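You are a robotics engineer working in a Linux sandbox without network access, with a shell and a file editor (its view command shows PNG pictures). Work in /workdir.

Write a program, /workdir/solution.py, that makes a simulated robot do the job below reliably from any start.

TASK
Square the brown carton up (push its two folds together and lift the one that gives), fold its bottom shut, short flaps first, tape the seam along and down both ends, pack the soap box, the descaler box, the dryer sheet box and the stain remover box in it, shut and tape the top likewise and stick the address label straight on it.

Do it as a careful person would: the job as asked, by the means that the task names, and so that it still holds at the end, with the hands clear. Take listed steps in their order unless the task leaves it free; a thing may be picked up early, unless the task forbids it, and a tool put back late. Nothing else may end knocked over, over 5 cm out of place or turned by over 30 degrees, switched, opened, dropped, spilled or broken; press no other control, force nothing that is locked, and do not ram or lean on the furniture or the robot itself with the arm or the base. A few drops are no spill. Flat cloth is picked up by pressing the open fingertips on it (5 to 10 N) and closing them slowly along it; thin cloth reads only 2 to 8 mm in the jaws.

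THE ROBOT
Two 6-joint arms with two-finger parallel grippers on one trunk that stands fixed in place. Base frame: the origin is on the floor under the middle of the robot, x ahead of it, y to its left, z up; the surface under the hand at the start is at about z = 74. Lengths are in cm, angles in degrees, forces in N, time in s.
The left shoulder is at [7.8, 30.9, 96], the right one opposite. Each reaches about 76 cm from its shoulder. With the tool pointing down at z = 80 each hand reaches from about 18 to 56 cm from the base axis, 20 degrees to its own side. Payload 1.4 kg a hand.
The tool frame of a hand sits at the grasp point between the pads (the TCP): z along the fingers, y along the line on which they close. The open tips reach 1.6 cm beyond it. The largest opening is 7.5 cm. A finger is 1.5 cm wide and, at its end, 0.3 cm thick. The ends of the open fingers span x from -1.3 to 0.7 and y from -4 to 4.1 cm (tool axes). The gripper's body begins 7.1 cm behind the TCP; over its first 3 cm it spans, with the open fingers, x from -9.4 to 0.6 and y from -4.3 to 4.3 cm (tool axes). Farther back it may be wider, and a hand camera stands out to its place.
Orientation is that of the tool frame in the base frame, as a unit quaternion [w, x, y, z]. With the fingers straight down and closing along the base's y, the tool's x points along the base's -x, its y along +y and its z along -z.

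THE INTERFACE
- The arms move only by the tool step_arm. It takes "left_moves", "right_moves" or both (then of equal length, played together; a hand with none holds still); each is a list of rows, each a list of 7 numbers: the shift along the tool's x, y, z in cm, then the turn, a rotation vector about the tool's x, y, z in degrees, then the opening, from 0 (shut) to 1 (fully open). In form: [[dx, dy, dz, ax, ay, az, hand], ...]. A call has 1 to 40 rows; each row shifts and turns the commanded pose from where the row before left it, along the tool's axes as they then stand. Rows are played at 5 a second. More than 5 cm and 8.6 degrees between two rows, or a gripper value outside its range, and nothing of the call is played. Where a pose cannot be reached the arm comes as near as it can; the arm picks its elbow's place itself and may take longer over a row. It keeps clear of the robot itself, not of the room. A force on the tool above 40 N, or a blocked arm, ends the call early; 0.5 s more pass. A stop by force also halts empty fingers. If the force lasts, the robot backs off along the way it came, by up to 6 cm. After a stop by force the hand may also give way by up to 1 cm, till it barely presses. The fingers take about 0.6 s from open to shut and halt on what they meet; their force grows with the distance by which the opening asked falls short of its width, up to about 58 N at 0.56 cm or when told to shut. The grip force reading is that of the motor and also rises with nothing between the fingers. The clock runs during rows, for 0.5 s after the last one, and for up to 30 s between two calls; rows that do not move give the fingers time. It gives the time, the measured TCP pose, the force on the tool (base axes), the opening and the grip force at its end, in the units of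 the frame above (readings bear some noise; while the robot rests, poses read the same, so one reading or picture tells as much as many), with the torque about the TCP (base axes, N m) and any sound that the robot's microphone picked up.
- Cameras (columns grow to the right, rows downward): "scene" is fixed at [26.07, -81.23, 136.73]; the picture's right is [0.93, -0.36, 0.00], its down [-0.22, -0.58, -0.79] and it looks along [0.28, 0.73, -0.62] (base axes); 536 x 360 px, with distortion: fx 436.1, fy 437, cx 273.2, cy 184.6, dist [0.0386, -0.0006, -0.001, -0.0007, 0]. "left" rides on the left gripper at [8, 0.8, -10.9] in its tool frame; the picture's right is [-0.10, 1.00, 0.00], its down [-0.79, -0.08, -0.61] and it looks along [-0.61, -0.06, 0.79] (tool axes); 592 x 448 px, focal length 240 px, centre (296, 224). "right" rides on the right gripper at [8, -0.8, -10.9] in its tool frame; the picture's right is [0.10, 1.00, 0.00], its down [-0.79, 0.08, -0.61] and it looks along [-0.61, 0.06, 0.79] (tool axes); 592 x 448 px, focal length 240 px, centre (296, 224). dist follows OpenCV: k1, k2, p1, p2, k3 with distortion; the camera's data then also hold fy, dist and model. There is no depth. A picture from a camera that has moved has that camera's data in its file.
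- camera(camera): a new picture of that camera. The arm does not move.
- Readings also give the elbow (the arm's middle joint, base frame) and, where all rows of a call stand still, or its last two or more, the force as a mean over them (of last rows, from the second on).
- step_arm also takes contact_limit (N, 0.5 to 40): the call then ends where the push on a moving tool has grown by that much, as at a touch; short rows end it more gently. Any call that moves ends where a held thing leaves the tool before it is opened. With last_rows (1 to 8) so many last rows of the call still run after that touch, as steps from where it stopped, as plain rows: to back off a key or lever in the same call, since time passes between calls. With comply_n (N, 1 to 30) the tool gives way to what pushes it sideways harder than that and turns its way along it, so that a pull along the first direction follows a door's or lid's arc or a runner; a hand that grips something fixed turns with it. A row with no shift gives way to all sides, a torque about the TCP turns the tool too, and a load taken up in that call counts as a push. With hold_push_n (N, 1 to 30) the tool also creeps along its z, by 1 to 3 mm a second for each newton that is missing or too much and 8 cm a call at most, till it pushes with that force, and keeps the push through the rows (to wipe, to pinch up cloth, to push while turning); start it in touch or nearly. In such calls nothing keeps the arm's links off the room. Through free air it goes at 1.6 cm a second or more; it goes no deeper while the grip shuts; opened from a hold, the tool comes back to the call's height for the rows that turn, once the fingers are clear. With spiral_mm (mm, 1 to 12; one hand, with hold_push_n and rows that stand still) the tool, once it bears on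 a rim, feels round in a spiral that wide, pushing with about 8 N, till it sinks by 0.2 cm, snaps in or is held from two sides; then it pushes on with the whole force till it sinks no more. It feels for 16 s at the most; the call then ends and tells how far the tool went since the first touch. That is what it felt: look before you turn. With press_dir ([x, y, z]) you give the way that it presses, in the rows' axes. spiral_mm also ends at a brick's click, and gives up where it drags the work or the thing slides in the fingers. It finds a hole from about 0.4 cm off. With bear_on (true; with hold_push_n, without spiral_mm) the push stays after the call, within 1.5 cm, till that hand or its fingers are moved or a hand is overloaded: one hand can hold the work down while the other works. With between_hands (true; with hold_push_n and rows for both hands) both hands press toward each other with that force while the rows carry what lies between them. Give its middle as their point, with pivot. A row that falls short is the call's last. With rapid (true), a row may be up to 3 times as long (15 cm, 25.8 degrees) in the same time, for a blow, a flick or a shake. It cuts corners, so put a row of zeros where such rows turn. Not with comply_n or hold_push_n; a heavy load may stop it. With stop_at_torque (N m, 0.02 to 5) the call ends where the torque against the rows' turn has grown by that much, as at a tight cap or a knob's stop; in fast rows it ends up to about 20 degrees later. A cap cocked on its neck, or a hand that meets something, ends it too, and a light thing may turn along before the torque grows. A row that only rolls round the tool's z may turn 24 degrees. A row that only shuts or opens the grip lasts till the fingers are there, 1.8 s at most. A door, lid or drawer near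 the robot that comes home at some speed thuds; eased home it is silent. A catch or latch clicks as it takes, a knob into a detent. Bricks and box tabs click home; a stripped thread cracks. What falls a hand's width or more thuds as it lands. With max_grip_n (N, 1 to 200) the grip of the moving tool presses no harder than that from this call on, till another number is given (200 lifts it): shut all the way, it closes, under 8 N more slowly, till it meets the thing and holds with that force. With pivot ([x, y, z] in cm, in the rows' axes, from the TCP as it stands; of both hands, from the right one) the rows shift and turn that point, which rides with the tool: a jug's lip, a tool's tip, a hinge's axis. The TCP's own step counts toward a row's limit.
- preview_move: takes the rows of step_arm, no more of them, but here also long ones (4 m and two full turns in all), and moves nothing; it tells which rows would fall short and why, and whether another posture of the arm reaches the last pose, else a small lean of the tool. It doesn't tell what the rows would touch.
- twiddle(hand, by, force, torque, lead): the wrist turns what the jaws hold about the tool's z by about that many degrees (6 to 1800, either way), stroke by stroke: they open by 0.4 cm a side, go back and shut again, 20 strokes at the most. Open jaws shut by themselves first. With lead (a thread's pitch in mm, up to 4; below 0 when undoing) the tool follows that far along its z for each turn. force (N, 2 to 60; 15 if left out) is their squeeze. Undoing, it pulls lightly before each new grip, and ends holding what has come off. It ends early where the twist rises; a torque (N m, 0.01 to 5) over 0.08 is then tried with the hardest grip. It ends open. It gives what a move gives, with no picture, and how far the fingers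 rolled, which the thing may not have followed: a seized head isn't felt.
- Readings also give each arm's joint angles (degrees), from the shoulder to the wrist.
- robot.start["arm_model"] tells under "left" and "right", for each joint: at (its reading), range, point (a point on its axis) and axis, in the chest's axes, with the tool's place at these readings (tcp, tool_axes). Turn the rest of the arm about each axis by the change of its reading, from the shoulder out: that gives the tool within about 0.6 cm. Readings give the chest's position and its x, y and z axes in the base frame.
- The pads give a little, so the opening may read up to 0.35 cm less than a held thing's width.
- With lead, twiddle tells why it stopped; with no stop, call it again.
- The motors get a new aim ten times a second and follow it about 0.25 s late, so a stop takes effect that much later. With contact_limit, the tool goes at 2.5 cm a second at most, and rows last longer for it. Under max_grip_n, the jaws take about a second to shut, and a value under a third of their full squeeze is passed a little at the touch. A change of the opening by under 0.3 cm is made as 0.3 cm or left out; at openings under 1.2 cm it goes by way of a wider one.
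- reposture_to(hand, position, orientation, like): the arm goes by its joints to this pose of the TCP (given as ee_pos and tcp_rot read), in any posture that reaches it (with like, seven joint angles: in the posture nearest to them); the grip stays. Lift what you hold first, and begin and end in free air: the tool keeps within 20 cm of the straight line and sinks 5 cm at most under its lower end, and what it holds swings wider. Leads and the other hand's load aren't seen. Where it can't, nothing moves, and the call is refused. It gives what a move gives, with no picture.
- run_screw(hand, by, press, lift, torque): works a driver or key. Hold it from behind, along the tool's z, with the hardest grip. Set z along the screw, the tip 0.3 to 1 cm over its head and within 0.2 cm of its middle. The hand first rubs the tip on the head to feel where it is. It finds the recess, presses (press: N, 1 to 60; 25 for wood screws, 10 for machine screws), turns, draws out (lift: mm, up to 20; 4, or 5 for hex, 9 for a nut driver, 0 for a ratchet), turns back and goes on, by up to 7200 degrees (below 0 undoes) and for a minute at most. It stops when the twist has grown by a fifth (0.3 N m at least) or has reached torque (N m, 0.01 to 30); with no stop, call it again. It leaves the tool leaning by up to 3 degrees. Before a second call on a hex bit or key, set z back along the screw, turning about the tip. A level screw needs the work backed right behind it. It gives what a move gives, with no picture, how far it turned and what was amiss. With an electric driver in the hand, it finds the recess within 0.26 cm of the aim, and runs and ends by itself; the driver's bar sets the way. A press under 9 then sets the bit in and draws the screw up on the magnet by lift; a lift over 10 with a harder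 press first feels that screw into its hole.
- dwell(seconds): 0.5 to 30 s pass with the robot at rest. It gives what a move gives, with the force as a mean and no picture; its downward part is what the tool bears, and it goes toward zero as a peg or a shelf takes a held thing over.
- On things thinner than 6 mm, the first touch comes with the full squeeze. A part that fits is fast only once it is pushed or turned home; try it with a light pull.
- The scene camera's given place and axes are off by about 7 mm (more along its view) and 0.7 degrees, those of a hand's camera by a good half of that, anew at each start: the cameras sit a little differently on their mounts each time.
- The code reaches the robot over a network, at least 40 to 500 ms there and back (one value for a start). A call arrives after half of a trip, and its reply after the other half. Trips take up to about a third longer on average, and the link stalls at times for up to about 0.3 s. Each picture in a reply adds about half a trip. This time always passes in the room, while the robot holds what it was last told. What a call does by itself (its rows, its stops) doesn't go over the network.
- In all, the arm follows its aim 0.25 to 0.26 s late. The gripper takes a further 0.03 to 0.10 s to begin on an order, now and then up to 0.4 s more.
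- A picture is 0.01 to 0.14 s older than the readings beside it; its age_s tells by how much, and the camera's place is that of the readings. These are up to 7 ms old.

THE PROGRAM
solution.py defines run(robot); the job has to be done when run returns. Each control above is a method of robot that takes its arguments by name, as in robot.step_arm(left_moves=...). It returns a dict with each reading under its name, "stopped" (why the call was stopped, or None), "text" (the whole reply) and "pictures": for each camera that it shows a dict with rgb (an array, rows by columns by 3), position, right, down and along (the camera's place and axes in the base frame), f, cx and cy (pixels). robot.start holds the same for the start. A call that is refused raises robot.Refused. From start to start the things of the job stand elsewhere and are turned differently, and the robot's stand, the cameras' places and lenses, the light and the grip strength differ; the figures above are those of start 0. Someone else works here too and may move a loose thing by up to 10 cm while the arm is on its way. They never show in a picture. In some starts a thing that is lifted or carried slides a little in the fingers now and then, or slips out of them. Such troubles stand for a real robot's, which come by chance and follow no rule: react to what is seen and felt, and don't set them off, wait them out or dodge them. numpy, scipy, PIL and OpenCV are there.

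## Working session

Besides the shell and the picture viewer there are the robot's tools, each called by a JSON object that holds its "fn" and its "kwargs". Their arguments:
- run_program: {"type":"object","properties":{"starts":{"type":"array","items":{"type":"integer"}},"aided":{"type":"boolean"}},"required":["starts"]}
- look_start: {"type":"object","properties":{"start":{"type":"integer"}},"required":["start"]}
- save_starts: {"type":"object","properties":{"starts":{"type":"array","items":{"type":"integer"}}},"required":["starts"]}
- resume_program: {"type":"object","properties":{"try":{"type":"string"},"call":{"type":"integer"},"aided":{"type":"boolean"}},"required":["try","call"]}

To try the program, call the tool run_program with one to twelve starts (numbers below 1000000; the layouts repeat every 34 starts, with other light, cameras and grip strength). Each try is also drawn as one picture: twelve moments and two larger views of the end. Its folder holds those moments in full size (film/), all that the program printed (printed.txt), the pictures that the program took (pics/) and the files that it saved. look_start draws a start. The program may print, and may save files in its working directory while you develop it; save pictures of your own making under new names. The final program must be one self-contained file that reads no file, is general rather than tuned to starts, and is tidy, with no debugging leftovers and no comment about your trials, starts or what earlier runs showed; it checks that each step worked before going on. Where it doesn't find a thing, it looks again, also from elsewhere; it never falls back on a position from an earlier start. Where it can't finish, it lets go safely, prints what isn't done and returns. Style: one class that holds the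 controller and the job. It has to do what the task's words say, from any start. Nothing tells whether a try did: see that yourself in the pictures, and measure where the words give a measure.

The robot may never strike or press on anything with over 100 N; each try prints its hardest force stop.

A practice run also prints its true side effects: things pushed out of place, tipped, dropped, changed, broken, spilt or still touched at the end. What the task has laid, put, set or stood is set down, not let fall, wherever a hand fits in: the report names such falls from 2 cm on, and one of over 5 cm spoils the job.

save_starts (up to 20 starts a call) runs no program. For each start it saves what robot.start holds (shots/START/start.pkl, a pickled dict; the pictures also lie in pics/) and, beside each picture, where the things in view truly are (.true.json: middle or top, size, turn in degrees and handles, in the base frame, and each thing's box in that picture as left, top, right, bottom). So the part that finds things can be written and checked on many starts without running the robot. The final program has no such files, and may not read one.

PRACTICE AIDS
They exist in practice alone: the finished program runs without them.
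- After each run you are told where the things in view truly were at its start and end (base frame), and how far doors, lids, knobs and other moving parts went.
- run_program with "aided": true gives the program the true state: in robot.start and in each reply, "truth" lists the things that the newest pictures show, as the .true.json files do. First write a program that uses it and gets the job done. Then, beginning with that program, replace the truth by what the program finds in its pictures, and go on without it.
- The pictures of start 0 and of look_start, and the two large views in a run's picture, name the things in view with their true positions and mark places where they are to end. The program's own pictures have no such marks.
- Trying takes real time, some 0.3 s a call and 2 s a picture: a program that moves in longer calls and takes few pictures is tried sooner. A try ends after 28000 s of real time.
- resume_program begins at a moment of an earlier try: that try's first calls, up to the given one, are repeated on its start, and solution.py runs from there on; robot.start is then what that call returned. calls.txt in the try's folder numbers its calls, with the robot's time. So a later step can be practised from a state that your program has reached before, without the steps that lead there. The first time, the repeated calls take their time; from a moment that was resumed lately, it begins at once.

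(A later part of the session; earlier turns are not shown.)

View /workdir/tmp/scene1.png

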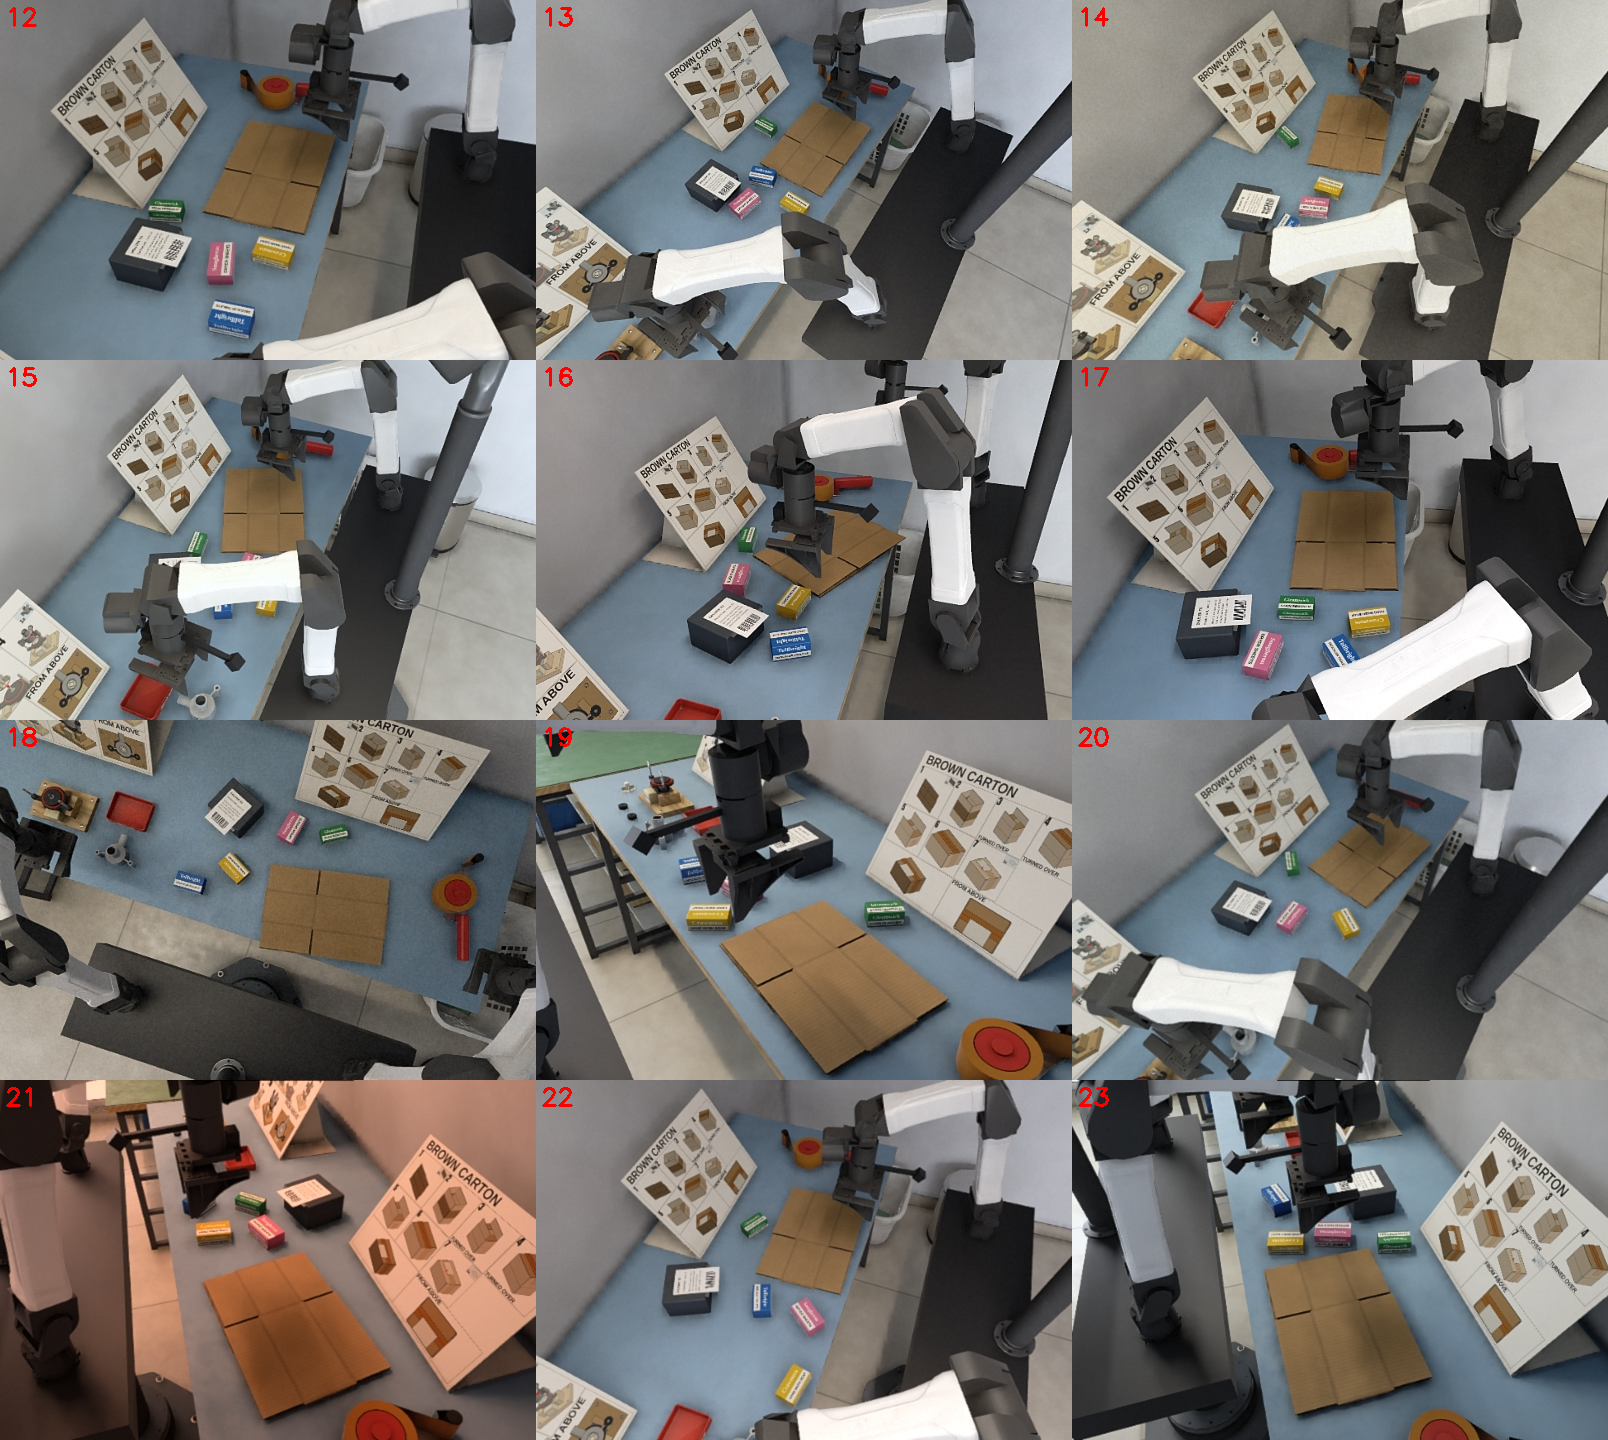

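```bash
cd /workdir; python3 - <<'E'
import pickle,json,numpy as np
for s in [0,1,5,18]:
    d=pickle.load(open(f'/workdir/shots/{s}/start.pkl','rb'))
    for h in ['left','right']:
        m=d['arm_model'][h]
        print(s,h,m['at'],m['point'][0],m['point'][1],m['tcp'])
for s in range(34):
    T={}
    for c in ['scene','right','left']:
        for t in json.load(open(f'/workdir/shots/{s}/pics/000_{c}.true.json'))['things']:
            T[t['name']]=t
    d=pickle.load(open(f'/workdir/shots/{s}/start.pkl','rb'))
    p=d['pictures']
    g=T.get('red tape gun',{});c=T.get('brown carton',{})
    print(s,c.get('centre'),c.get('size'),g.get('centre'),g.get('yaw'),g.get('handles'),p['scene']['position'],p['scene']['f'],p['right']['f'],p['scene']['rgb'].shape,d['left_ee_pos'],d['right_ee_pos'])
E
cat > solution.py <<'E'
import numpy as np, os, sys, time
def run(robot):
    print(os.getcwd(), sys.version, os.listdir('.'))
    print([a for a in dir(robot) if not a.startswith('_')])
    print(robot.start.keys())
    t=time.time()
    r=robot.step_arm(right_moves=[[0,0,-2,0,0,0,1]]*3)
    print(time.time()-t, r.keys(), r['pictures'].keys()); print(r['text'])
    for i in range(4):
        t=time.time()
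        r=robot.step_arm(right_moves=[[0,0,0,0,0,0,1]]*2)
        print(time.time()-t, r['t'], r['right_ee_pos'], r['right_tcp_rot'], r['right_force'])
    t=time.time()
    r=robot.camera(camera='right')
    print(time.time()-t, r.keys(), r['pictures'].keys()); print(r['text'])
    r=robot.preview_move(right_moves=[[-40,0,0,0,0,0,1]])
    print(r)
E
```

```text
0 left [-27.03, 6.08, 0.0, 104.04, 69.7, 90.64, -26.93] [6.0, 30.0, -4.09] [7.78, 30.91, 0.0] [28.18, 43.76, -0.56]
0 right [27.29, 9.42, 0.0, 87.67, 82.9, 90.15, 27.1] [6.0, -30.0, -4.09] [7.78, -29.08, 0.0] [29.51, -15.67, 4.94]
1 left [-19.98, 6.43, 0.0, 104.06, 69.19, 90.8, -19.7] [6.0, 30.0, -4.09] [7.88, 30.68, 0.0] [29.85, 40.5, -0.75]
1 right [13.4, 9.96, 0.0, 99.5, 70.42, 90.05, 13.54] [6.0, -30.0, -4.09] [7.95, -29.53, 0.0] [32.46, -22.65, -0.54]
5 left [-28.26, 5.87, 0.0, 104.2, 69.81, 90.99, -28.19] [6.0, 30.0, -4.09] [7.76, 30.94, 0.0] [27.73, 44.37, -0.51]
5 right [29.51, 13.05, 0.0, 95.63, 71.21, 89.78, 29.31] [6.0, -30.0, -4.09] [7.74, -29.01, 0.0] [30.41, -13.64, -0.48]
18 left [-40.08, 24.23, 0.0, 80.7, 74.52, 90.85, -39.87] [6.0, 30.0, -4.09] [7.53, 31.29, 0.0] [30.73, 54.82, -0.46]
18 right [-31.17, 24.83, 0.0, 80.14, 74.57, 90.68, -30.97] [6.0, -30.0, -4.09] [7.71, -31.03, 0.0] [34.44, -50.08, -0.61]
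0 [52.2, -19.9, 74.2] [21.0, 10.1, 0.4] None None None [ 26.07 -81.23 136.73] 436.1 240.0 (360, 536, 3) [28.2, 43.75, 95.45] [29.51, -15.68, 100.94]
1 [39.8, -24.8, 74.2] [21.0, 10.1, 0.4] None None None [  7.88  71.32 194.09] 470.9 240.0 (360, 536, 3) [29.82, 40.52, 95.25] [32.47, -22.64, 95.46]
2 None None None None None [ 30.3  -71.01 136.42] 487.1 240.0 (360, 536, 3) [32.52, 22.13, 98.26] [32.43, -8.01, 95.4]
3 [42.4, -1.5, 74.2] [21.0, 10.1, 0.4] None None None [ 12.17 -62.76 136.89] 436.3 240.0 (360, 536, 3) [30.25, 25.26, 99.54] [32.24, -8.34, 95.45]
4 [43.9, -8.8, 74.2] [21.0, 10.1, 0.4] None None None [ 25.59 -77.45 141.96] 470.5 240.0 (360, 536, 3) [24.57, 48.12, 98.47] [26.73, -5.71, 95.47]
5 [42.9, -19.4, 74.2] [21.0, 10.1, 0.4] None None None [  5.95 -93.31 174.14] 487.1 240.0 (360, 536, 3) [27.72, 44.37, 95.5] [30.41, -13.64, 95.51]
6 None None None None None [ 21.25 -58.17 145.01] 431.2 240.0 (360, 536, 3) [31.04, 24.26, 95.51] [26.66, -5.98, 95.46]
7 [37.4, -11.5, 74.2] [21.0, 10.1, 0.4] None None None [ 12.43 -85.27 180.44] 487.1 240.0 (360, 536, 3) [27.19, 44.76, 98.33] [29.79, -15.33, 97.61]
8 [42.9, -9.0, 74.2] [21.0, 10.1, 0.4] [55.4, -46.5, 76.9] 22.0 [[47.3, -51.5, 76.9]] [ 20.07  58.83 164.73] 443.4 240.0 (360, 536, 3) [25.0, 47.86, 100.68] [27.25, -44.68, 98.81]
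9 None None None None None [ 22.47 -65.46 151.3 ] 440.4 240.0 (360, 536, 3) [32.19, 53.01, 95.57] [31.69, -10.54, 95.48]
10 [40.7, -22.4, 74.2] [21.0, 10.1, 0.4] None None None [  1.83 -76.33 139.81] 436.9 240.0 (360, 536, 3) [29.1, 41.62, 95.3] [34.03, -20.0, 95.43]
11 [43.3, -18.5, 74.2] [21.0, 10.1, 0.4] None None None [ 17.11  55.5  160.06] 333.2 240.0 (360, 536, 3) [28.17, 43.85, 95.35] [35.74, -16.82, 95.42]
12 [52.4, -21.5, 74.2] [21.0, 10.1, 0.4] None None None [ 25.92  57.32 162.04] 487.1 240.0 (360, 536, 3) [28.53, 42.34, 95.3] [34.58, -26.85, 95.5]
13 [47.4, -6.5, 74.2] [21.0, 10.1, 0.4] None None None [  8.53  53.31 167.16] 333.6 240.0 (360, 536, 3) [31.76, 53.32, 95.46] [35.57, -17.29, 95.45]
14 [47.0, -15.1, 74.2] [21.0, 10.1, 0.4] None None None [ 14.31  53.54 160.58] 324.5 240.0 (360, 536, 3) [27.08, 45.44, 95.36] [34.09, -19.9, 95.44]
15 [40.0, -17.0, 74.2] [21.0, 10.1, 0.4] None None None [  0.61  73.6  188.11] 487.1 240.0 (360, 536, 3) [28.76, 42.63, 101.04] [32.03, -23.44, 95.31]
16 [44.5, -6.7, 74.2] [21.0, 10.1, 0.4] [51.0, -44.9, 76.9] 24.0 [[43.1, -50.2, 76.9]] [ 12.37  95.78 150.23] 487.1 240.0 (360, 536, 3) [33.22, 21.44, 95.54] [27.44, -44.35, 98.42]
17 [44.3, -14.4, 74.2] [21.0, 10.1, 0.4] None None None [ 32.39  67.71 159.7 ] 487.1 240.0 (360, 536, 3) [33.91, 51.19, 95.52] [31.24, -11.83, 99.87]
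18 [42.3, -4.7, 74.2] [21.0, 10.1, 0.4] [57.1, -47.3, 76.9] 15.0 [[48.5, -51.4, 76.9]] [2.8150e+01 1.0000e-01 1.8953e+02] 390.7 240.0 (360, 536, 3) [30.75, 54.83, 95.54] [34.43, -50.06, 95.39]
19 [52.4, -16.5, 74.2] [21.0, 10.1, 0.4] None None None [ 15.52 -74.43 136.54] 481.3 240.0 (360, 536, 3) [28.06, 43.71, 101.57] [34.63, -24.87, 98.56]
20 [43.0, -24.9, 74.2] [21.0, 10.1, 0.4] None None None [  3.46  41.05 165.42] 356.0 240.0 (360, 536, 3) [29.47, 40.62, 98.75] [32.23, -22.99, 97.71]
21 None None None None None [ 27.89 -76.29 143.42] 429.8 240.0 (360, 536, 3) [33.37, 51.19, 95.47] [30.5, -13.67, 101.35]
22 [49.8, -14.7, 74.2] [21.0, 10.1, 0.4] None None None [ 26.13  51.51 170.06] 401.6 240.0 (360, 536, 3) [27.63, 44.27, 95.43] [34.03, -20.16, 95.48]
23 [37.4, -21.5, 74.2] [21.0, 10.1, 0.4] None None None [ 23.93 -80.96 146.46] 436.3 240.0 (360, 536, 3) [26.93, 4.25, 100.01] [32.56, -22.27, 98.31]
24 [39.8, -2.9, 74.2] [21.0, 10.1, 0.4] None None None [  9.08 -64.42 133.35] 447.4 240.0 (360, 536, 3) [31.15, 24.38, 95.52] [32.29, -8.73, 95.48]
25 [34.2, -16.8, 74.2] [21.0, 10.1, 0.4] None None None [-13.8  -96.38 165.08] 487.1 240.0 (360, 536, 3) [31.83, 9.9, 95.57] [31.22, -24.24, 98.92]
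26 None None None None None [ 13.55 -97.81 171.09] 487.1 240.0 (360, 536, 3) [34.87, 49.11, 95.56] [29.72, -15.33, 99.87]
27 [44.7, -23.2, 74.2] [21.0, 10.1, 0.4] None None None [  3.64 -65.24 151.82] 475.6 240.0 (360, 536, 3) [29.31, 41.17, 95.29] [35.41, -23.02, 95.45]
28 [44.5, -11.5, 74.2] [21.0, 10.1, 0.4] None None None [ 28.07  65.7  162.97] 477.1 240.0 (360, 536, 3) [25.94, 46.97, 97.86] [35.19, -17.81, 95.41]
29 [46.6, -11.2, 74.2] [21.0, 10.1, 0.4] None None None [  3.64 -65.74 142.13] 487.1 240.0 (360, 536, 3) [30.27, 14.1, 102.09] [29.1, -16.37, 100.56]
30 [49.3, -17.2, 74.2] [21.0, 10.1, 0.4] None None None [ 20.91 -73.42 143.37] 419.6 240.0 (360, 536, 3) [31.23, 11.94, 98.31] [32.5, -22.57, 99.94]
31 None None None None None [  5.6  -72.48 145.67] 441.9 240.0 (360, 536, 3) [31.85, 53.28, 95.54] [30.98, -12.22, 95.49]
32 [47.4, -11.5, 74.2] [21.0, 10.1, 0.4] None None None [-13.86 -75.83 224.25] 487.1 240.0 (360, 536, 3) [33.96, 19.8, 95.47] [30.46, -13.71, 98.13]
33 [38.1, -14.6, 74.2] [21.0, 10.1, 0.4] None None None [  8.43 -70.69 143.13] 487.1 240.0 (360, 536, 3) [26.56, 46.21, 102.13] [31.34, -11.17, 95.48]
```

{"fn": "run_program", "kwargs": {"starts": [0], "aided": true}}

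```text
start 0: the program ran to its end; ended at 6 s after 7 calls; force stops 0; side effects: none; picture: runs/003_start0/film.png
truly, at the start (base frame, cm): brown carton middle [52.2, -19.9, 74.2], turned -90.0 degrees; soap box middle [41.6, 1.5, 75.6], turned 46.0 degrees; brown carton inside top [47.8, -19.9, 81.8], turned -90.0 degrees; descaler box middle [49.3, 18.7, 76.1], turned -100.0 degrees; dryer sheet box middle [51.9, 5.2, 75.8], turned -90.0 degrees; stain remover box middle [53.4, -5.3, 75.8], turned 174.0 degrees; address label middle [62.2, 14.0, 81.5], turned -75.0 degrees; pump housing middle [42.5, 41.0, 77.2], turned -90.0 degrees; brown carton left bottom flap middle [43.7, -16.9, 74.8], turned to 0.0 degrees (shut 90.0, open 0.0); brown carton front bottom flap middle [43.3, -19.9, 74.2], turned to 0.0 degrees (shut 90.0, open 0.0); pump gasket middle [49.9, 61.0, 81.3], turned -90.0 degrees; scrap tray middle [54.4, 42.0, 75.2], turned -90.0 degrees; brown carton left wall middle [52.2, -16.9, 74.8], turned to 2.0 degrees (shut 90.0, open 0.0); brown carton back bottom flap middle [43.4, -34.9, 75.1], turned to 0.0 degrees (shut 90.0, open 0.0); brown carton right bottom flap middle [43.8, -37.9, 74.4], turned to -0.0 degrees (shut 90.0, open 0.0); brown carton back wall middle [52.3, -34.9, 75.1], turned to 178.0 degrees (shut 90.0, open 0.0)
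truly, at the end (base frame, cm): brown carton middle [52.2, -19.9, 74.2], turned -90.0 degrees; soap box middle [41.6, 1.5, 75.6], turned 46.0 degrees; brown carton inside top [47.8, -19.9, 81.8], turned -90.0 degrees; descaler box middle [49.3, 18.7, 76.1], turned -100.0 degrees; dryer sheet box middle [51.9, 5.2, 75.8], turned -90.0 degrees; stain remover box middle [53.4, -5.3, 75.8], turned 174.0 degrees; address label middle [62.2, 14.0, 81.5], turned -75.0 degrees; pump housing middle [42.5, 41.0, 77.2], turned -90.0 degrees; pump gasket middle [49.9, 61.0, 81.3], turned -90.0 degrees; brown carton left bottom flap middle [43.7, -16.9, 74.8], turned to 0.0 degrees (shut 90.0, open 0.0); brown carton front bottom flap middle [43.3, -19.9, 74.2], turned to 0.0 degrees (shut 90.0, open 0.0); scrap tray middle [54.4, 42.0, 75.2], turned -90.0 degrees; brown carton left wall middle [52.2, -16.9, 74.8], turned to 2.0 degrees (shut 90.0, open 0.0); brown carton back bottom flap middle [43.4, -34.9, 75.1], turned to 0.0 degrees (shut 90.0, open 0.0); brown carton right bottom flap middle [43.8, -37.9, 74.4], turned to -0.0 degrees (shut 90.0, open 0.0); brown carton back wall middle [52.3, -34.9, 75.1], turned to 178.0 degrees (shut 90.0, open 0.0)
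truly, parts that move: brown carton left bottom flap turns from 90 (shut) to 0 (open) degrees: 0 at the start, 0 to 0 on the way, 0 at the end; brown carton front bottom flap turns from 90 (shut) to 0 (open) degrees: 0 at the start, 0 to 0 on the way, 0 at the end; brown carton left wall turns from 90 (shut) to 0 (open) degrees: 2 at the start, 2 to 2 on the way, 2 at the end; brown carton back bottom flap turns from 90 (shut) to 0 (open) degrees: 0 at the start, 0 to 0 on the way, 0 at the end; brown carton right bottom flap turns from 90 (shut) to 0 (open) degrees: -0 at the start, -0 to -0 on the way, -0 at the end; brown carton back wall turns from 90 (shut) to 0 (open) degrees: 178 at the start, 178 to 178 on the way, 178 at the end
 10.1, 0.4], 'yaw': -90.0, 'tilt': 0, 'foot_top_z': [74.0, 74.3]}, {'name': 'soap box', 'centre': [41.6, 1.5, 75.6], 'size': [8.2, 5.0, 3.2], 'yaw': 46.0, 'tilt': 0, 'foot_top_z': [74.0, 77.2]}, {'name': 'brown carton inside', 'top': [47.8, -19.9, 81.8], 'size': [19.8, 13.8], 'yaw': -90.0}, {'name': 'descaler box', 'centre': [49.3, 18.7, 76.1], 'size': [8.0, 4.8, 4.2], 'yaw': -100.0, 'tilt': 0, 'foot_top_z': [74.0, 78.2]}, {'name': 'dryer sheet box', 'centre': [51.9, 5.2, 75.8], 'size': [8.5, 5.2, 3.6], 'yaw': -90.0, 'tilt': 0, 'foot_top_z': [74.0, 77.6]}, {'name': 'stain remover box', 'centre': [53.4, -5.3, 75.8], 'size': [7.5, 4.0, 3.6], 'yaw': 174.0, 'tilt': 0, 'foot_top_z': [74.0, 77.6]}, {'name': 'address label', 'centre': [62.2, 14.0, 81.5], 'size': [7.6, 11.4, 0.0], 'yaw': -75.0, 'tilt': 0, 'foot_top_z': [81.4, 81.6]}, {'name': 'pump housing', 'centre': [42.5, 41.0, 77.2], 'size': [11.5, 9.0, 6.4], 'yaw': -90.0, 'tilt': 0, 'foot_top_z': [74.0, 80.4]}, {'name': 'pump gasket', 'centre': [49.9, 61.0, 81.3], 'size': [6.0, 6.0, 0.3],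 'yaw': -90.0, 'tilt': 0, 'foot_top_z': [81.2, 81.5]}, {'name': 'brown carton left bottom flap', 'centre': [43.7, -16.9, 74.8], 'handles': [[40.8, -19.3, 74.9]], 'moves': 'turns', 'axis': [0.0, -1.0, 0.03], 'pivot': [47.6, -16.9, 74.8], 'now': 0.0, 'shut_open': [90.0, 0.0]}, {'name': 'brown carton front bottom flap', 'centre': [43.3, -19.9, 74.2], 'handles': [[40.4, -16.5, 74.2]], 'moves': 'turns', 'axis': [0.0, 1.0, 0.0], 'pivot': [47.2, -19.9, 74.2], 'now': 0.0, 'shut_open': [90.0, 0.0]}, {'name': 'scrap tray', 'centre': [54.4, 42.0, 75.2], 'size': [12.0, 9.0, 2.5], 'yaw': -90.0, 'tilt': 0, 'foot_top_z': [74.0, 76.5]}, {'name': 'brown carton left wall', 'centre': [52.2, -16.9, 74.8], 'moves': 'turns', 'axis': [-1.0, 0.0, 0.0], 'pivot': [52.2, -24.4, 74.9], 'now': 2.0, 'shut_open': [90.0, 0.0]}, {'name': 'brown carton back bottom flap', 'centre': [43.4, -34.9, 75.1], 'handles': [[40.4, -38.3, 75.1]], 'moves': 'turns', 'axis': [0.0, -1.0, 0.0], 'pivot': [47.2, -34.9, 75.1], 'now': 0.0, 'shut_open': [90.0, 0.0]}, {'name': 'brown carton right bottom flap', 'centre': [43.8, -37.9, 74.4], 'handles': [[40.8, -35.5, 74.4]], 'moves': 'turns', 'axis': [0.0, 1.0, -0.03], 'pivot': [47.6, -37.9, 74.4], 'now': -0.0, 'shut_open': [90.0, 0.0]}, {'name': 'brown carton back wall', 'centre': [52.3, -34.9, 75.1], 'moves': 'turns', 'axis': [-1.0, 0.0, 0.0], 'pivot': [52.3, -45.4, 74.9], 'now': 178.0, 'shut_open': [90.0, 0.0]}], 'pictures': {}}
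```

```bash
cd /workdir; ls -R runs | head -40; cat runs/003_start0/calls.txt; cut -c1-700 runs/003_start0/printed.txt
```

```text
runs:
003_start0

runs/003_start0:
calls.txt
film
film.png
pics
printed.txt
solution.py

runs/003_start0/film:
00_0s.png
01_0s.png
02_0s.png
03_5s.png
04_5s.png
05_5s.png
06_5s.png
07_5s.png
08_5s.png
09_6s.png
10_6s.png
11_6s.png

runs/003_start0/pics:
000_left.json
000_left.png
000_right.json
000_right.png
000_scene.json
000_scene.png
007_right.json
007_right.png
1 1.0 s step_arm
2 2.1 s step_arm
3 3.1 s step_arm
4 4.1 s step_arm
5 5.2 s step_arm
6 5.3 s camera
7 5.5 s preview_move
/workdir/runs/003_start0 3.13.15 (main, Aug  5 2026, 12:25:43) [GCC 15.3.0] ['.link', 'solution.py', 'printed.txt', 'pics']
['Refused', 'start']
dict_keys(['stopped', 'text', 't', 'left_ee_pos', 'left_tcp_rot', 'left_force', 'left_moment', 'left_finger_gap', 'left_gripper_force', 'left_joint angles', 'left_elbow', 'right_ee_pos', 'right_tcp_rot', 'right_force', 'right_moment', 'right_finger_gap', 'right_gripper_force', 'right_joint angles', 'right_elbow', 'chest position', 'chest axes', 'truth', 'pictures', 'arm_model'])
0.5729072093963623 dict_keys(['stopped', 'text', 't', 'left_ee_pos', 'left_tcp_rot', 'left_force', 'left_moment', 'left_finger_gap', 'left_gripper_force', 'left_joint angles', 'left_elbow', 'right_ee_pos', 'right_tcp_rot', 'right_force', 'right_moment', 'right_finger_gap', 'right_gripper_force', 'right_joint angles', 'right_elbow', 'right hand out of reach, approached as far as the arm can', "right joints allow a turn about the tool's z of", 'chest position', 'chest axes', 'truth', 'pictures']) dict_keys([])
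t: 1.0
left_ee_pos: [28.21, 43.75, 95.45]
left_tcp_rot: [-0.001, -0.001, 1.0, 0.006]
left_force: [0.3, 0.3, -0.1]
left_moment: [0.01, -0.01, 0.02]
left_finger_gap: 7.51
left_gripper_force: 0.2
left_joint angles: [-27.0, 6.1, 0.0, 104.0, 69.7, 90.7, -26.9]
left_elbow: [10.3, 32.2, 122.29]
right_ee_pos: [29.47, -15.64, 103.06]
right_tcp_rot: [0.003, -0.003, 1.0, 0.0]
right_force: [-1.5, -1.3, -1.5]
right_moment: [0.02, -0.01, -0.03]
right_finger_gap: 7.51
right_gripper_force: 0.0
right_joint angles: [27.3, 9.9, 0.0, 82.2, 87.6, 90.2, 27.1]
right_elbow: [11.8, -27.0, 122.0]
right hand out of reach, approached as far as the arm can: row 2 (row 2: joint 4 at its end (1 is at the shoulder); short by 2.0 cm and 0.0 degrees)
right joints allow a turn about the tool's z of: [90.0, -150.0]
chest position: [-0.0, 0.03, 96.01]
chest axes: [[1.0, 0.0, 0.0], [0.0, 1.0, 0.0], [0.0, 0.0, 1.0]]
0.5071291923522949 2.1 [29.47, -15.64, 103.06] [0.003, -0.003, 1.0, 0.0] [-0.7, -0.3, -0.6]
0.5015435218811035 3.1 [29.48, -15.64, 103.06] [0.003, -0.003, 1.0, 0.0] [-1.2, 0.2, -0.5]
0.5118703842163086 4.1 [29.48, -15.63, 103.06] [0.003, -0.003, 1.0, 0.0] [-1.6, -0.1, -0.1]
0.535923957824707 5.2 [29.48, -15.63, 103.06] [0.003, -0.003, 1.0, 0.0] [-0.1, -0.1, -0.8]
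0.5422332286834717 dict_keys(['stopped', 'text', 'taken', 'truth', 'pictures']) dict_keys(['right'])
taken
{'stopped': None, 'text': 'right hand would fall short: row 1 (row 1: joint 4 at its end (1 is at the shoulder); short by 38.1 cm and 0.0 degrees; no clear posture reaches the last pose from here)', 'right hand would fall short': 'row 1 (row 1: joint 4 at its end (1 is at the shoulder); short by 38.1 cm and 0.0 degrees; no clear posture reaches the last pose from here)', 'truth': [{'name': 'brown carton', 'centre': [52.2, -19.9, 74.2], 'size': [21.0, 10.1, 0.4], 'yaw': -90.0, 'tilt': 0, 'foot_top_z': [74.0, 74.3]}, {'name': 'soap box', 'centre': [41.6, 1.5, 75.6], 'size': [8.2, 5.0, 3.2], 'yaw': 46.0, 'tilt': 0, 'foot_top_z': [74.0, 77.2]}, {'name': 'brown carton inside', 'top': [47.8, -19.9
```

```bash
cd /workdir; mkdir -p dev; cat > dev/kin.py <<'E'
import numpy as np
from scipy.spatial.transform import Rotation as Rot
def A(*a): return np.array(a,float)
def unit(v): v=np.asarray(v,float); return v/np.linalg.norm(v)
def rot(axis,deg): return Rot.from_rotvec(unit(axis)*np.radians(deg)).as_matrix()
X,Y,Z=np.eye(3)
SIDE={'left':1,'right':-1}
LO=A(-148,-88,2,-88,-88,-118); HI=A(148,118,175,88,88,118)
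def fk(h,q):
    """q: yaw(left-handed free), shoulder, elbow, pitch, swing, roll (own convention)"""
    q=np.radians(q)
    Rz=rot(Z,np.degrees(q[0]))
    r=2+26.4*np.sin(q[1]); z=96+26.4*np.cos(q[1]); el=A(r,0,z)
    a=q[1]+q[2]
    r+=24.5*np.sin(a)-6*np.cos(a); z+=24.5*np.cos(a)+6*np.sin(a); j4=A(r,0,z)
    a+=q[3]
    r+=7.4*np.sin(a); z+=7.4*np.cos(a)
    R=rot(Y,np.degrees(a))@rot(X,np.degrees(q[4]))@rot(Z,np.degrees(q[5]))
    w=A(r,0,z)
    b=A(6,30*SIDE[h],0)
    return b+Rz@(w+R@A(4.4,0,16.62)),Rz@R,[b+Rz@v for v in (el,j4,w)]
def ik(h,p,R):
    w=p-R@A(4.4,0,16.62)-A(6,30*SIDE[h],96)
    q0=np.degrees(np.arctan2(w[1],w[0]))
    M=rot(Z,-q0)@R
    a=np.arctan2(M[0,2],M[2,2])
    if a<-np.pi/2: a+=2*np.pi
    q4=-np.degrees(np.arcsin(np.clip(M[1,2],-1,1)))
    q5=np.degrees(np.arctan2(M[1,0],M[1,1]))
    r=np.hypot(w[0],w[1])-2-7.4*np.sin(a); z=w[2]-7.4*np.cos(a)
    d=np.hypot(r,z); L1=26.4; L2=np.hypot(24.5,6)
    c=(d*d-L1*L1-L2*L2)/(2*L1*L2)
    over=max(0,d-(L1+L2))
    e=np.arccos(np.clip(c,-1,1))
    q1=np.arctan2(r,z)-np.arctan2(L2*np.sin(e),L1+L2*np.cos(e))
    q2=e+np.arctan2(6,24.5)
    q=A(q0,np.degrees(q1),np.degrees(q2),np.degrees(a-q1-q2),q4,q5)
    lo=LO.copy(); lo[2]=25
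    m=min((q-lo).min(),(HI-q).min())-over*5
    return q,m
def quat2R(q): return Rot.from_quat([q[1],q[2],q[3],q[0]]).as_matrix()
def frame(z,x):
    z=unit(z); x=unit(np.asarray(x,float)-z*np.dot(x,z)); return np.column_stack([x,np.cross(z,x),z])
if __name__=='__main__':
    import pickle
    for s in [0,5,18]:
        d=pickle.load(open(f'/workdir/shots/{s}/start.pkl','rb'))
        for h in SIDE:
            p=A(*d[h+'_ee_pos']);R=quat2R(d[h+'_tcp_rot'])
            q,m=ik(h,p,R); print(h,q.round(1),d[h+'_joint angles'],(fk(h,q)[0]-p).round(2))
E
python3 dev/kin.py
```

```text
left [ 27.    6.1 104.   69.7  -0.6  26.9] [-27.0, 6.1, 0.0, 104.0, 69.7, 90.6, -26.9] [-0. -0. -0.]
right [27.3  9.4 87.7 82.8  0.2 27. ] [27.3, 9.4, 0.0, 87.7, 82.9, 90.2, 27.1] [-0. -0. -0.]
left [ 28.3   5.8 104.2  69.8  -1.   28.2] [-28.3, 5.9, 0.0, 104.2, 69.8, 91.0, -28.2] [-0.  0.  0.]
right [29.5 13.1 95.7 71.2 -0.2 29.3] [29.5, 13.1, 0.0, 95.6, 71.2, 89.8, 29.3] [-0. -0.  0.]
left [40.1 24.2 80.7 74.5 -0.9 39.8] [-40.1, 24.2, 0.0, 80.7, 74.5, 90.8, -39.9] [-0. -0.  0.]
right [-31.2  24.8  80.2  74.6   0.7 -30.9] [-31.2, 24.8, 0.0, 80.1, 74.6, 90.7, -31.0] [0. 0. 0.]
```

```bash
cd /workdir; cat > dev/ctl0.py <<'E'
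import sys; sys.path.insert(0,'/workdir/dev')
from kin import *
import cv2
class C:
    def __init__(s,robot):
        s.robot=robot; s.r=robot.start; s.g={'left':1,'right':1}
    def pose(s,h): return A(*s.r[h+'_ee_pos']),quat2R(s.r[h+'_tcp_rot'])
    def rows(s,h,p1,R1,g,step=3,joint=False):
        p0,R0=s.pose(h)
        rv=Rot.from_matrix(R0.T@R1).as_rotvec()
        n=int(max(1,np.ceil(np.linalg.norm(p1-p0)/step),np.ceil(np.degrees(np.linalg.norm(rv))/7)))
        P=[(p0+(p1-p0)*k/n,R0@Rot.from_rotvec(rv*k/n).as_matrix()) for k in range(n+1)]
        return [[*(Ra.T@(pb-pa)),*np.degrees(Rot.from_matrix(Ra.T@Rb).as_rotvec()),g] for (pa,Ra),(pb,Rb) in zip(P,P[1:])]
    def go(s,h,p,R,g=None,step=3,**kw):
        if g is not None: s.g[h]=g
        p=A(*p)
        rows=s.rows(h,p,R,s.g[h],step)
        for i in range(0,len(rows),40):
            s.r=s.robot.step_arm(**{h+'_moves':[[float(x) for x in r] for r in rows[i:i+40]]},**kw)
        pp,RR=s.pose(h)
        print(h,p,'margin %.0f'%ik(h,p,R)[1],'err',(pp-p).round(2),np.degrees(Rot.from_matrix(RR@R.T).as_rotvec()).round(1),s.r[h+'_force'],s.r['stopped'])
    def pic(s,c): return s.robot.camera(camera=c)['pictures'][c]
def down(yaw=0,tilt=0): return rot(Z,yaw)@rot(Y,180-tilt)
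E
cat > solution.py <<'E'
import sys; sys.path.insert(0,'/workdir/dev')
from ctl0 import *
def run(robot):
    c=C(robot)
    h='right'
    c.go(h,(45,-30,96),down(0,20))
    for i in range(3):
        c.r=robot.step_arm(right_moves=[[0,0,0,0,0,0,1]]*2); print(c.r['right_ee_pos'],c.r['right_tcp_rot'])
    for i in range(6):
        c.r=robot.step_arm(right_moves=[[0,0.2,0,0,0,0,1]]); print(c.r['right_ee_pos'],c.r['right_tcp_rot'])
    for i in range(6):
        c.r=robot.step_arm(right_moves=[[0,-0.2,0,0,0,0,1]]); print(c.r['right_ee_pos'],c.r['right_tcp_rot'])
    for y in (-25,-12,0):
        for z in (104,92):
            c.go(h,(66,y,z+2),down(8,50)); c.pic(h)
    c.go(h,(50,-40,96),down(0,20)); c.pic(h)
    c.go(h,(48,-48,92),down(0,10)); c.pic(h)
    c.go(h,(56,-44,86),down(0,20)); c.pic(h)
    c.go(h,(62,-42,86),down(0,20)); c.pic(h)
    c.go(h,(60,-34,84),down(-70,45)); c.pic(h)
    c.pic('scene')
    print([t for t in c.r['truth'] if 'gun' in t['name']])
E
```

```text
(no output)
```

{"fn": "run_program", "kwargs": {"starts": [18], "aided": true}}

```text
start 18: the program ran to its end; ended at 45 s after 39 calls; force stops 0; side effects: none; picture: runs/004_start18/film.png
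truly, at the start (base frame, cm): brown carton middle [42.3, -4.7, 74.2], turned -80.0 degrees; soap box middle [47.8, 17.3, 75.6], turned 61.0 degrees; brown carton inside top [37.9, -5.5, 81.8], turned -80.0 degrees; descaler box middle [39.7, 28.0, 76.1], turned -88.0 degrees; dryer sheet box middle [64.6, 5.1, 75.8], turned -11.0 degrees; stain remover box middle [66.8, -7.3, 75.8], turned -59.0 degrees; address label middle [61.8, 23.3, 81.5], turned -114.0 degrees; pump housing middle [42.5, 51.0, 77.2], turned -90.0 degrees; pump gasket middle [49.9, 71.0, 81.3], turned -90.0 degrees; red tape gun middle [57.1, -47.3, 76.9], turned 15.0 degrees; scrap tray middle [54.4, 52.0, 75.2], turned -90.0 degrees; brown carton right bottom flap middle [37.1, -23.9, 74.4], turned to -0.0 degrees (shut 90.0, open 0.0); brown carton back bottom flap middle [36.2, -21.0, 75.1], turned to 0.0 degrees (shut 90.0, open 0.0); brown carton right wall middle [45.5, -22.4, 74.4], turned to 2.0 degrees (shut 90.0, open 0.0); brown carton back wall middle [45.0, -19.4, 75.1], turned to 178.0 degrees (shut 90.0, open 0.0); brown carton back top flap middle [53.7, -17.8, 75.1], turned to 0.0 degrees (shut 90.0, open 0.0)
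truly, at the end (base frame, cm): brown carton middle [42.3, -4.7, 74.2], turned -80.0 degrees; soap box middle [47.8, 17.3, 75.6], turned 61.0 degrees; brown carton inside top [37.9, -5.5, 81.8], turned -80.0 degrees; descaler box middle [39.7, 28.0, 76.1], turned -88.0 degrees; dryer sheet box middle [64.6, 5.1, 75.8], turned -11.0 degrees; stain remover box middle [66.8, -7.3, 75.8], turned -59.0 degrees; address label middle [61.8, 23.3, 81.5], turned -114.0 degrees; red tape gun middle [57.1, -47.3, 76.9], turned 15.0 degrees; brown carton back top flap middle [53.7, -17.8, 75.1], turned to 0.0 degrees (shut 90.0, open 0.0); pump housing middle [42.5, 51.0, 77.2], turned -90.0 degrees; brown carton back wall middle [45.0, -19.4, 75.1], turned to 178.0 degrees (shut 90.0, open 0.0); pump gasket middle [49.9, 71.0, 81.3], turned -90.0 degrees; brown carton back bottom flap middle [36.2, -21.0, 75.1], turned to 0.0 degrees (shut 90.0, open 0.0); carton leaflet middle [83.8, -14.0, 87.3], turned -90.0 degrees; scrap tray middle [54.4, 52.0, 75.2], turned -90.0 degrees; brown carton front top flap middle [51.0, -3.1, 74.2], turned to 0.0 degrees (shut 90.0, open 0.0)
truly, parts that move: brown carton right bottom flap turns from 90 (shut) to 0 (open) degrees: -0 at the start, -0 to -0 on the way, -0 at the end; brown carton back bottom flap turns from 90 (shut) to 0 (open) degrees: 0 at the start, 0 to 0 on the way, 0 at the end; brown carton right wall turns from 90 (shut) to 0 (open) degrees: 2 at the start, 2 to 2 on the way, 2 at the end; brown carton back wall turns from 90 (shut) to 0 (open) degrees: 178 at the start, 178 to 178 on the way, 178 at the end; brown carton back top flap turns from 90 (shut) to 0 (open) degrees: 0 at the start, 0 to 0 on the way, 0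 at the end; brown carton front top flap turns from 90 (shut) to 0 (open) degrees: 0 at the start, 0 to 0 on the way, 0 at the end; brown carton left top flap turns from 90 (shut) to 0 (open) degrees: 0 at the start, 0 to 0 on the way, 0 at the end; brown carton left wall turns from 90 (shut) to 0 (open) degrees: 2 at the start, 2 to 2 on the way, 2 at the end
right [ 45. -30.  96.] margin 34 err [ 0.02  0.03 -0.04] [-0.   0.2  0.1] [-1.2, -0.8, 0.1] None
[45.02, -29.88, 95.98] [0.172, 0.0, 0.985, 0.0]
[45.02, -29.88, 95.98] [0.173, 0.0, 0.985, 0.0]
[45.02, -29.88, 95.99] [0.173, 0.0, 0.985, 0.0]
[45.01, -29.8, 95.98] [0.173, 0.0, 0.985, 0.0]
[45.02, -29.62, 95.97] [0.173, 0.001, 0.985, 0.0]
[44.99, -29.45, 95.97] [0.173, 0.0, 0.985, 0.0]
[45.0, -29.27, 96.0] [0.173, 0.001, 0.985, -0.001]
[45.0, -29.18, 95.96] [0.173, 0.001, 0.985, 0.0]
[45.01, -28.91, 95.98] [0.173, -0.001, 0.985, 0.0]
[45.01, -28.96, 95.97] [0.173, 0.0, 0.985, 0.0]
[45.03, -29.06, 96.0] [0.173, 0.001, 0.985, 0.0]
[45.02, -29.35, 95.99] [0.173, 0.001, 0.985, -0.001]
[45.03, -29.56, 95.98] [0.173, 0.001, 0.985, -0.002]
[44.97, -29.79, 95.99] [0.173, 0.002, 0.985, -0.002]
[44.98, -30.03, 95.92] [0.172, 0.001, 0.985, -0.003]
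right [ 66. -25. 106.] margin -3 err [-0.31  0.09 -0.22] [ 0.   1.  -0.1] [2.9, 0.7, 0.3] None
right [ 66. -25.  94.] margin 43 err [0.   0.14 0.14] [ 0.1 -0.3  0.3] [-1.6, 0.5, 0.2] None
right [ 66. -12. 106.] margin -21 err [ 0.05 -2.69 -3.09] [-0.2  0.3  0.4] [-2.6, -0.8, -0.7] None
right [ 66. -12.  94.] margin 30 err [ 0.11 -0.13  0.7 ] [ 0.  -0.9 -0. ] [-5.8, -2.6, -1.4] None
right [ 66.   0. 106.] margin -43 err [-0.02 -7.56 -7.31] [ 0.   0.1 -0.1] [-3.3, -2.0, -0.4] None
right [66.  0. 94.] margin -19 err [-0.06 -5.81  4.82] [ 0.6 -1.4  0.2] [-1.0, -0.4, 0.2] None
right [ 50. -40.  96.] margin 27 err [-0.06  0.12 -0.16] [-0.6 -0.4 -0.5] [-4.7, 0.9, -0.8] None
right [ 48. -48.  92.] margin 17 err [-0.04  0.36 -0.08] [ 0.7  0.4 -0.2] [-3.4, 1.5, -1.1] None
right [ 56. -44.  86.] margin 31 err [-0.16 -0.38 -0.09] [-0.4  0.5  0.2] [-2.0, -0.2, -0.1] None
right [ 62. -42.  86.] margin -19 err [-2.27 -0.27 -1.24] [0.5 1.8 0.3] [0.4, -0.4, 0.6] None
right [ 60. -34.  84.] margin 30 err [ 0.83 -0.21  1.46] [ 0.  -3.1 -0. ] [-0.9, -0.1, 0.9] None
[{'name': 'red tape gun', 'centre': [57.1, -47.3, 76.9], 'size': [30.7, 12.5, 5.8], 'yaw': 15.0, 'tilt': 0, 'foot_top_z': [74.0, 79.8], 'handles': [[48.5, -51.4, 76.9]]}]
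```

```bash
cd /workdir; cat > dev/mont.py <<'E'
import cv2,numpy as np,sys,glob
def mont(ims,cols,fn,scale=1):
    ims=[cv2.resize(i,None,fx=scale,fy=scale,interpolation=cv2.INTER_CUBIC if scale>1 else cv2.INTER_AREA) for i in ims]
    h=max(i.shape[0] for i in ims);w=max(i.shape[1] for i in ims)
    rows=(len(ims)+cols-1)//cols
    M=np.zeros((rows*h,cols*w,3),np.uint8)
    for k,i in enumerate(ims):
        M[k//cols*h:k//cols*h+i.shape[0],k%cols*w:k%cols*w+i.shape[1]]=i
    cv2.imwrite(fn,M)
if __name__=='__main__':
    # mont.py cols scale files...
    ims=[]
    for f in sys.argv[3:]:
        im=cv2.imread(f)
        if f.endswith(('left.png','right.png')): im=cv2.rotate(im,cv2.ROTATE_180)
        cv2.putText(im,f.split('/')[-1][:-4],(4,16),0,0.55,(0,255,255),1,cv2.LINE_AA)
        ims.append(im)
    mont(ims,int(sys.argv[1]),'/workdir/tmp/m.png',float(sys.argv[2]))
E
ls runs/004_start18/pics/*.png; python3 dev/mont.py 3 0.9 $(ls runs/004_start18/pics/*.png | tail -12)
```

```text
runs/004_start18/pics/000_left.png
runs/004_start18/pics/000_right.png
runs/004_start18/pics/000_scene.png
runs/004_start18/pics/021_right.png
runs/004_start18/pics/023_right.png
runs/004_start18/pics/026_right.png
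runs/004_start18/pics/028_right.png
runs/004_start18/pics/030_right.png
runs/004_start18/pics/033_right.png
runs/004_start18/pics/035_right.png
runs/004_start18/pics/038_right.png
runs/004_start18/pics/040_right.png
runs/004_start18/pics/042_right.png
runs/004_start18/pics/045_right.png
runs/004_start18/pics/046_scene.png
```

View /workdir/tmp/m.png

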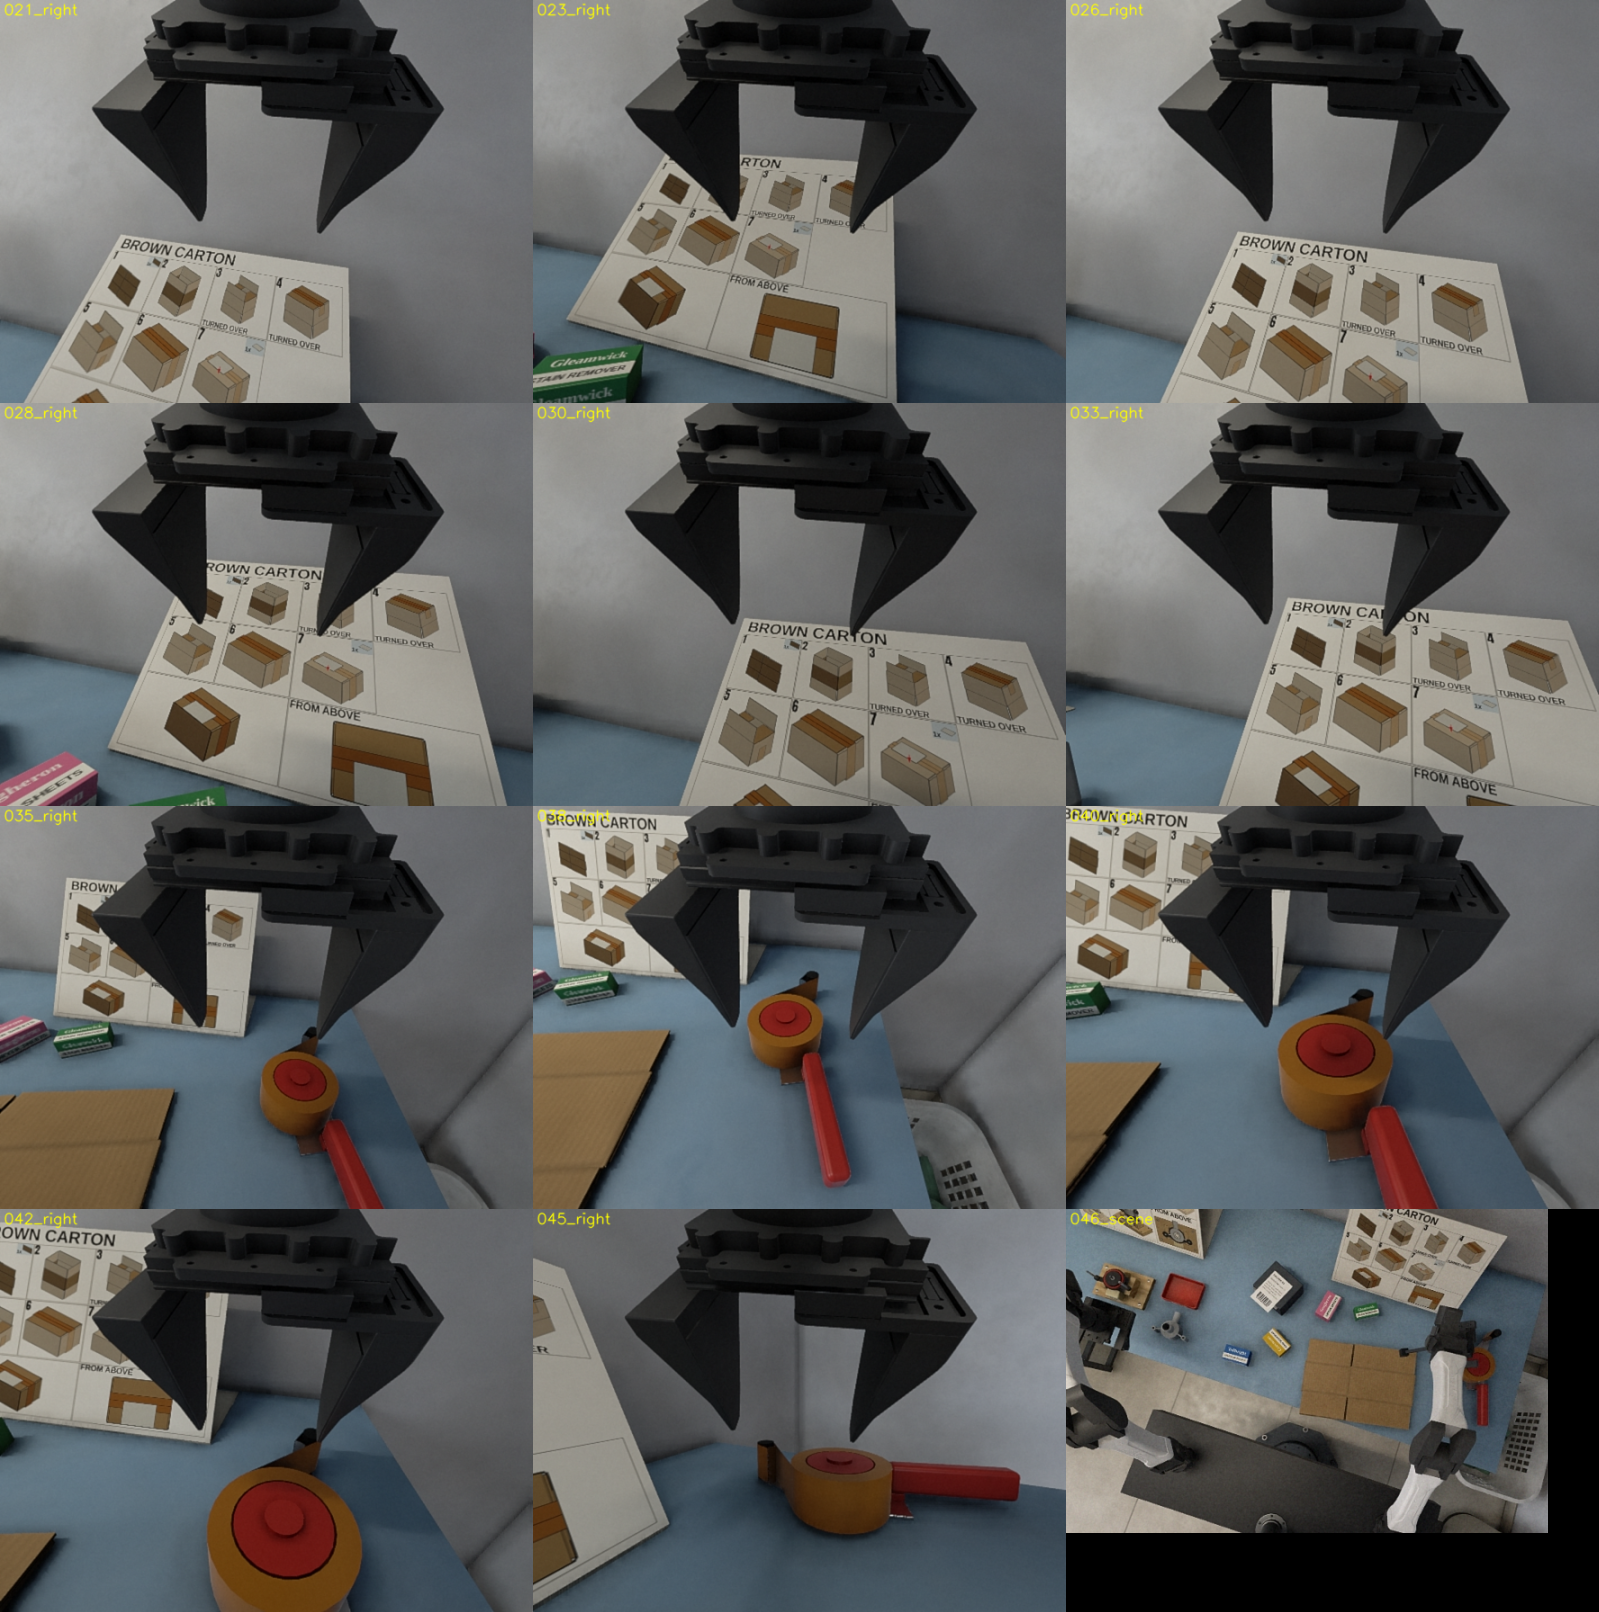

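```bash
cd /workdir; python3 - <<'E'
import cv2,sys
sys.path.insert(0,'dev')
from mont import mont
def L(f,x0,y0,x1,y1,s,rot=True):
    im=cv2.imread(f)
    if rot: im=cv2.rotate(im,cv2.ROTATE_180)
    im=(255*(im/255.)**0.7).astype('uint8')
    return cv2.resize(im[y0:y1,x0:x1],None,fx=s,fy=s,interpolation=cv2.INTER_CUBIC)
d='runs/004_start18/pics/'
mont([L(d+'028_right.png',120,170,560,448,1.8),L(d+'045_right.png',230,230,560,380,2.4),L(d+'040_right.png',200,190,420,448,2.2),L('shots/18/pics/000_scene.png',330,120,450,260,4,False)],2,'tmp/m.png')
E
```

```text
(no output)
```

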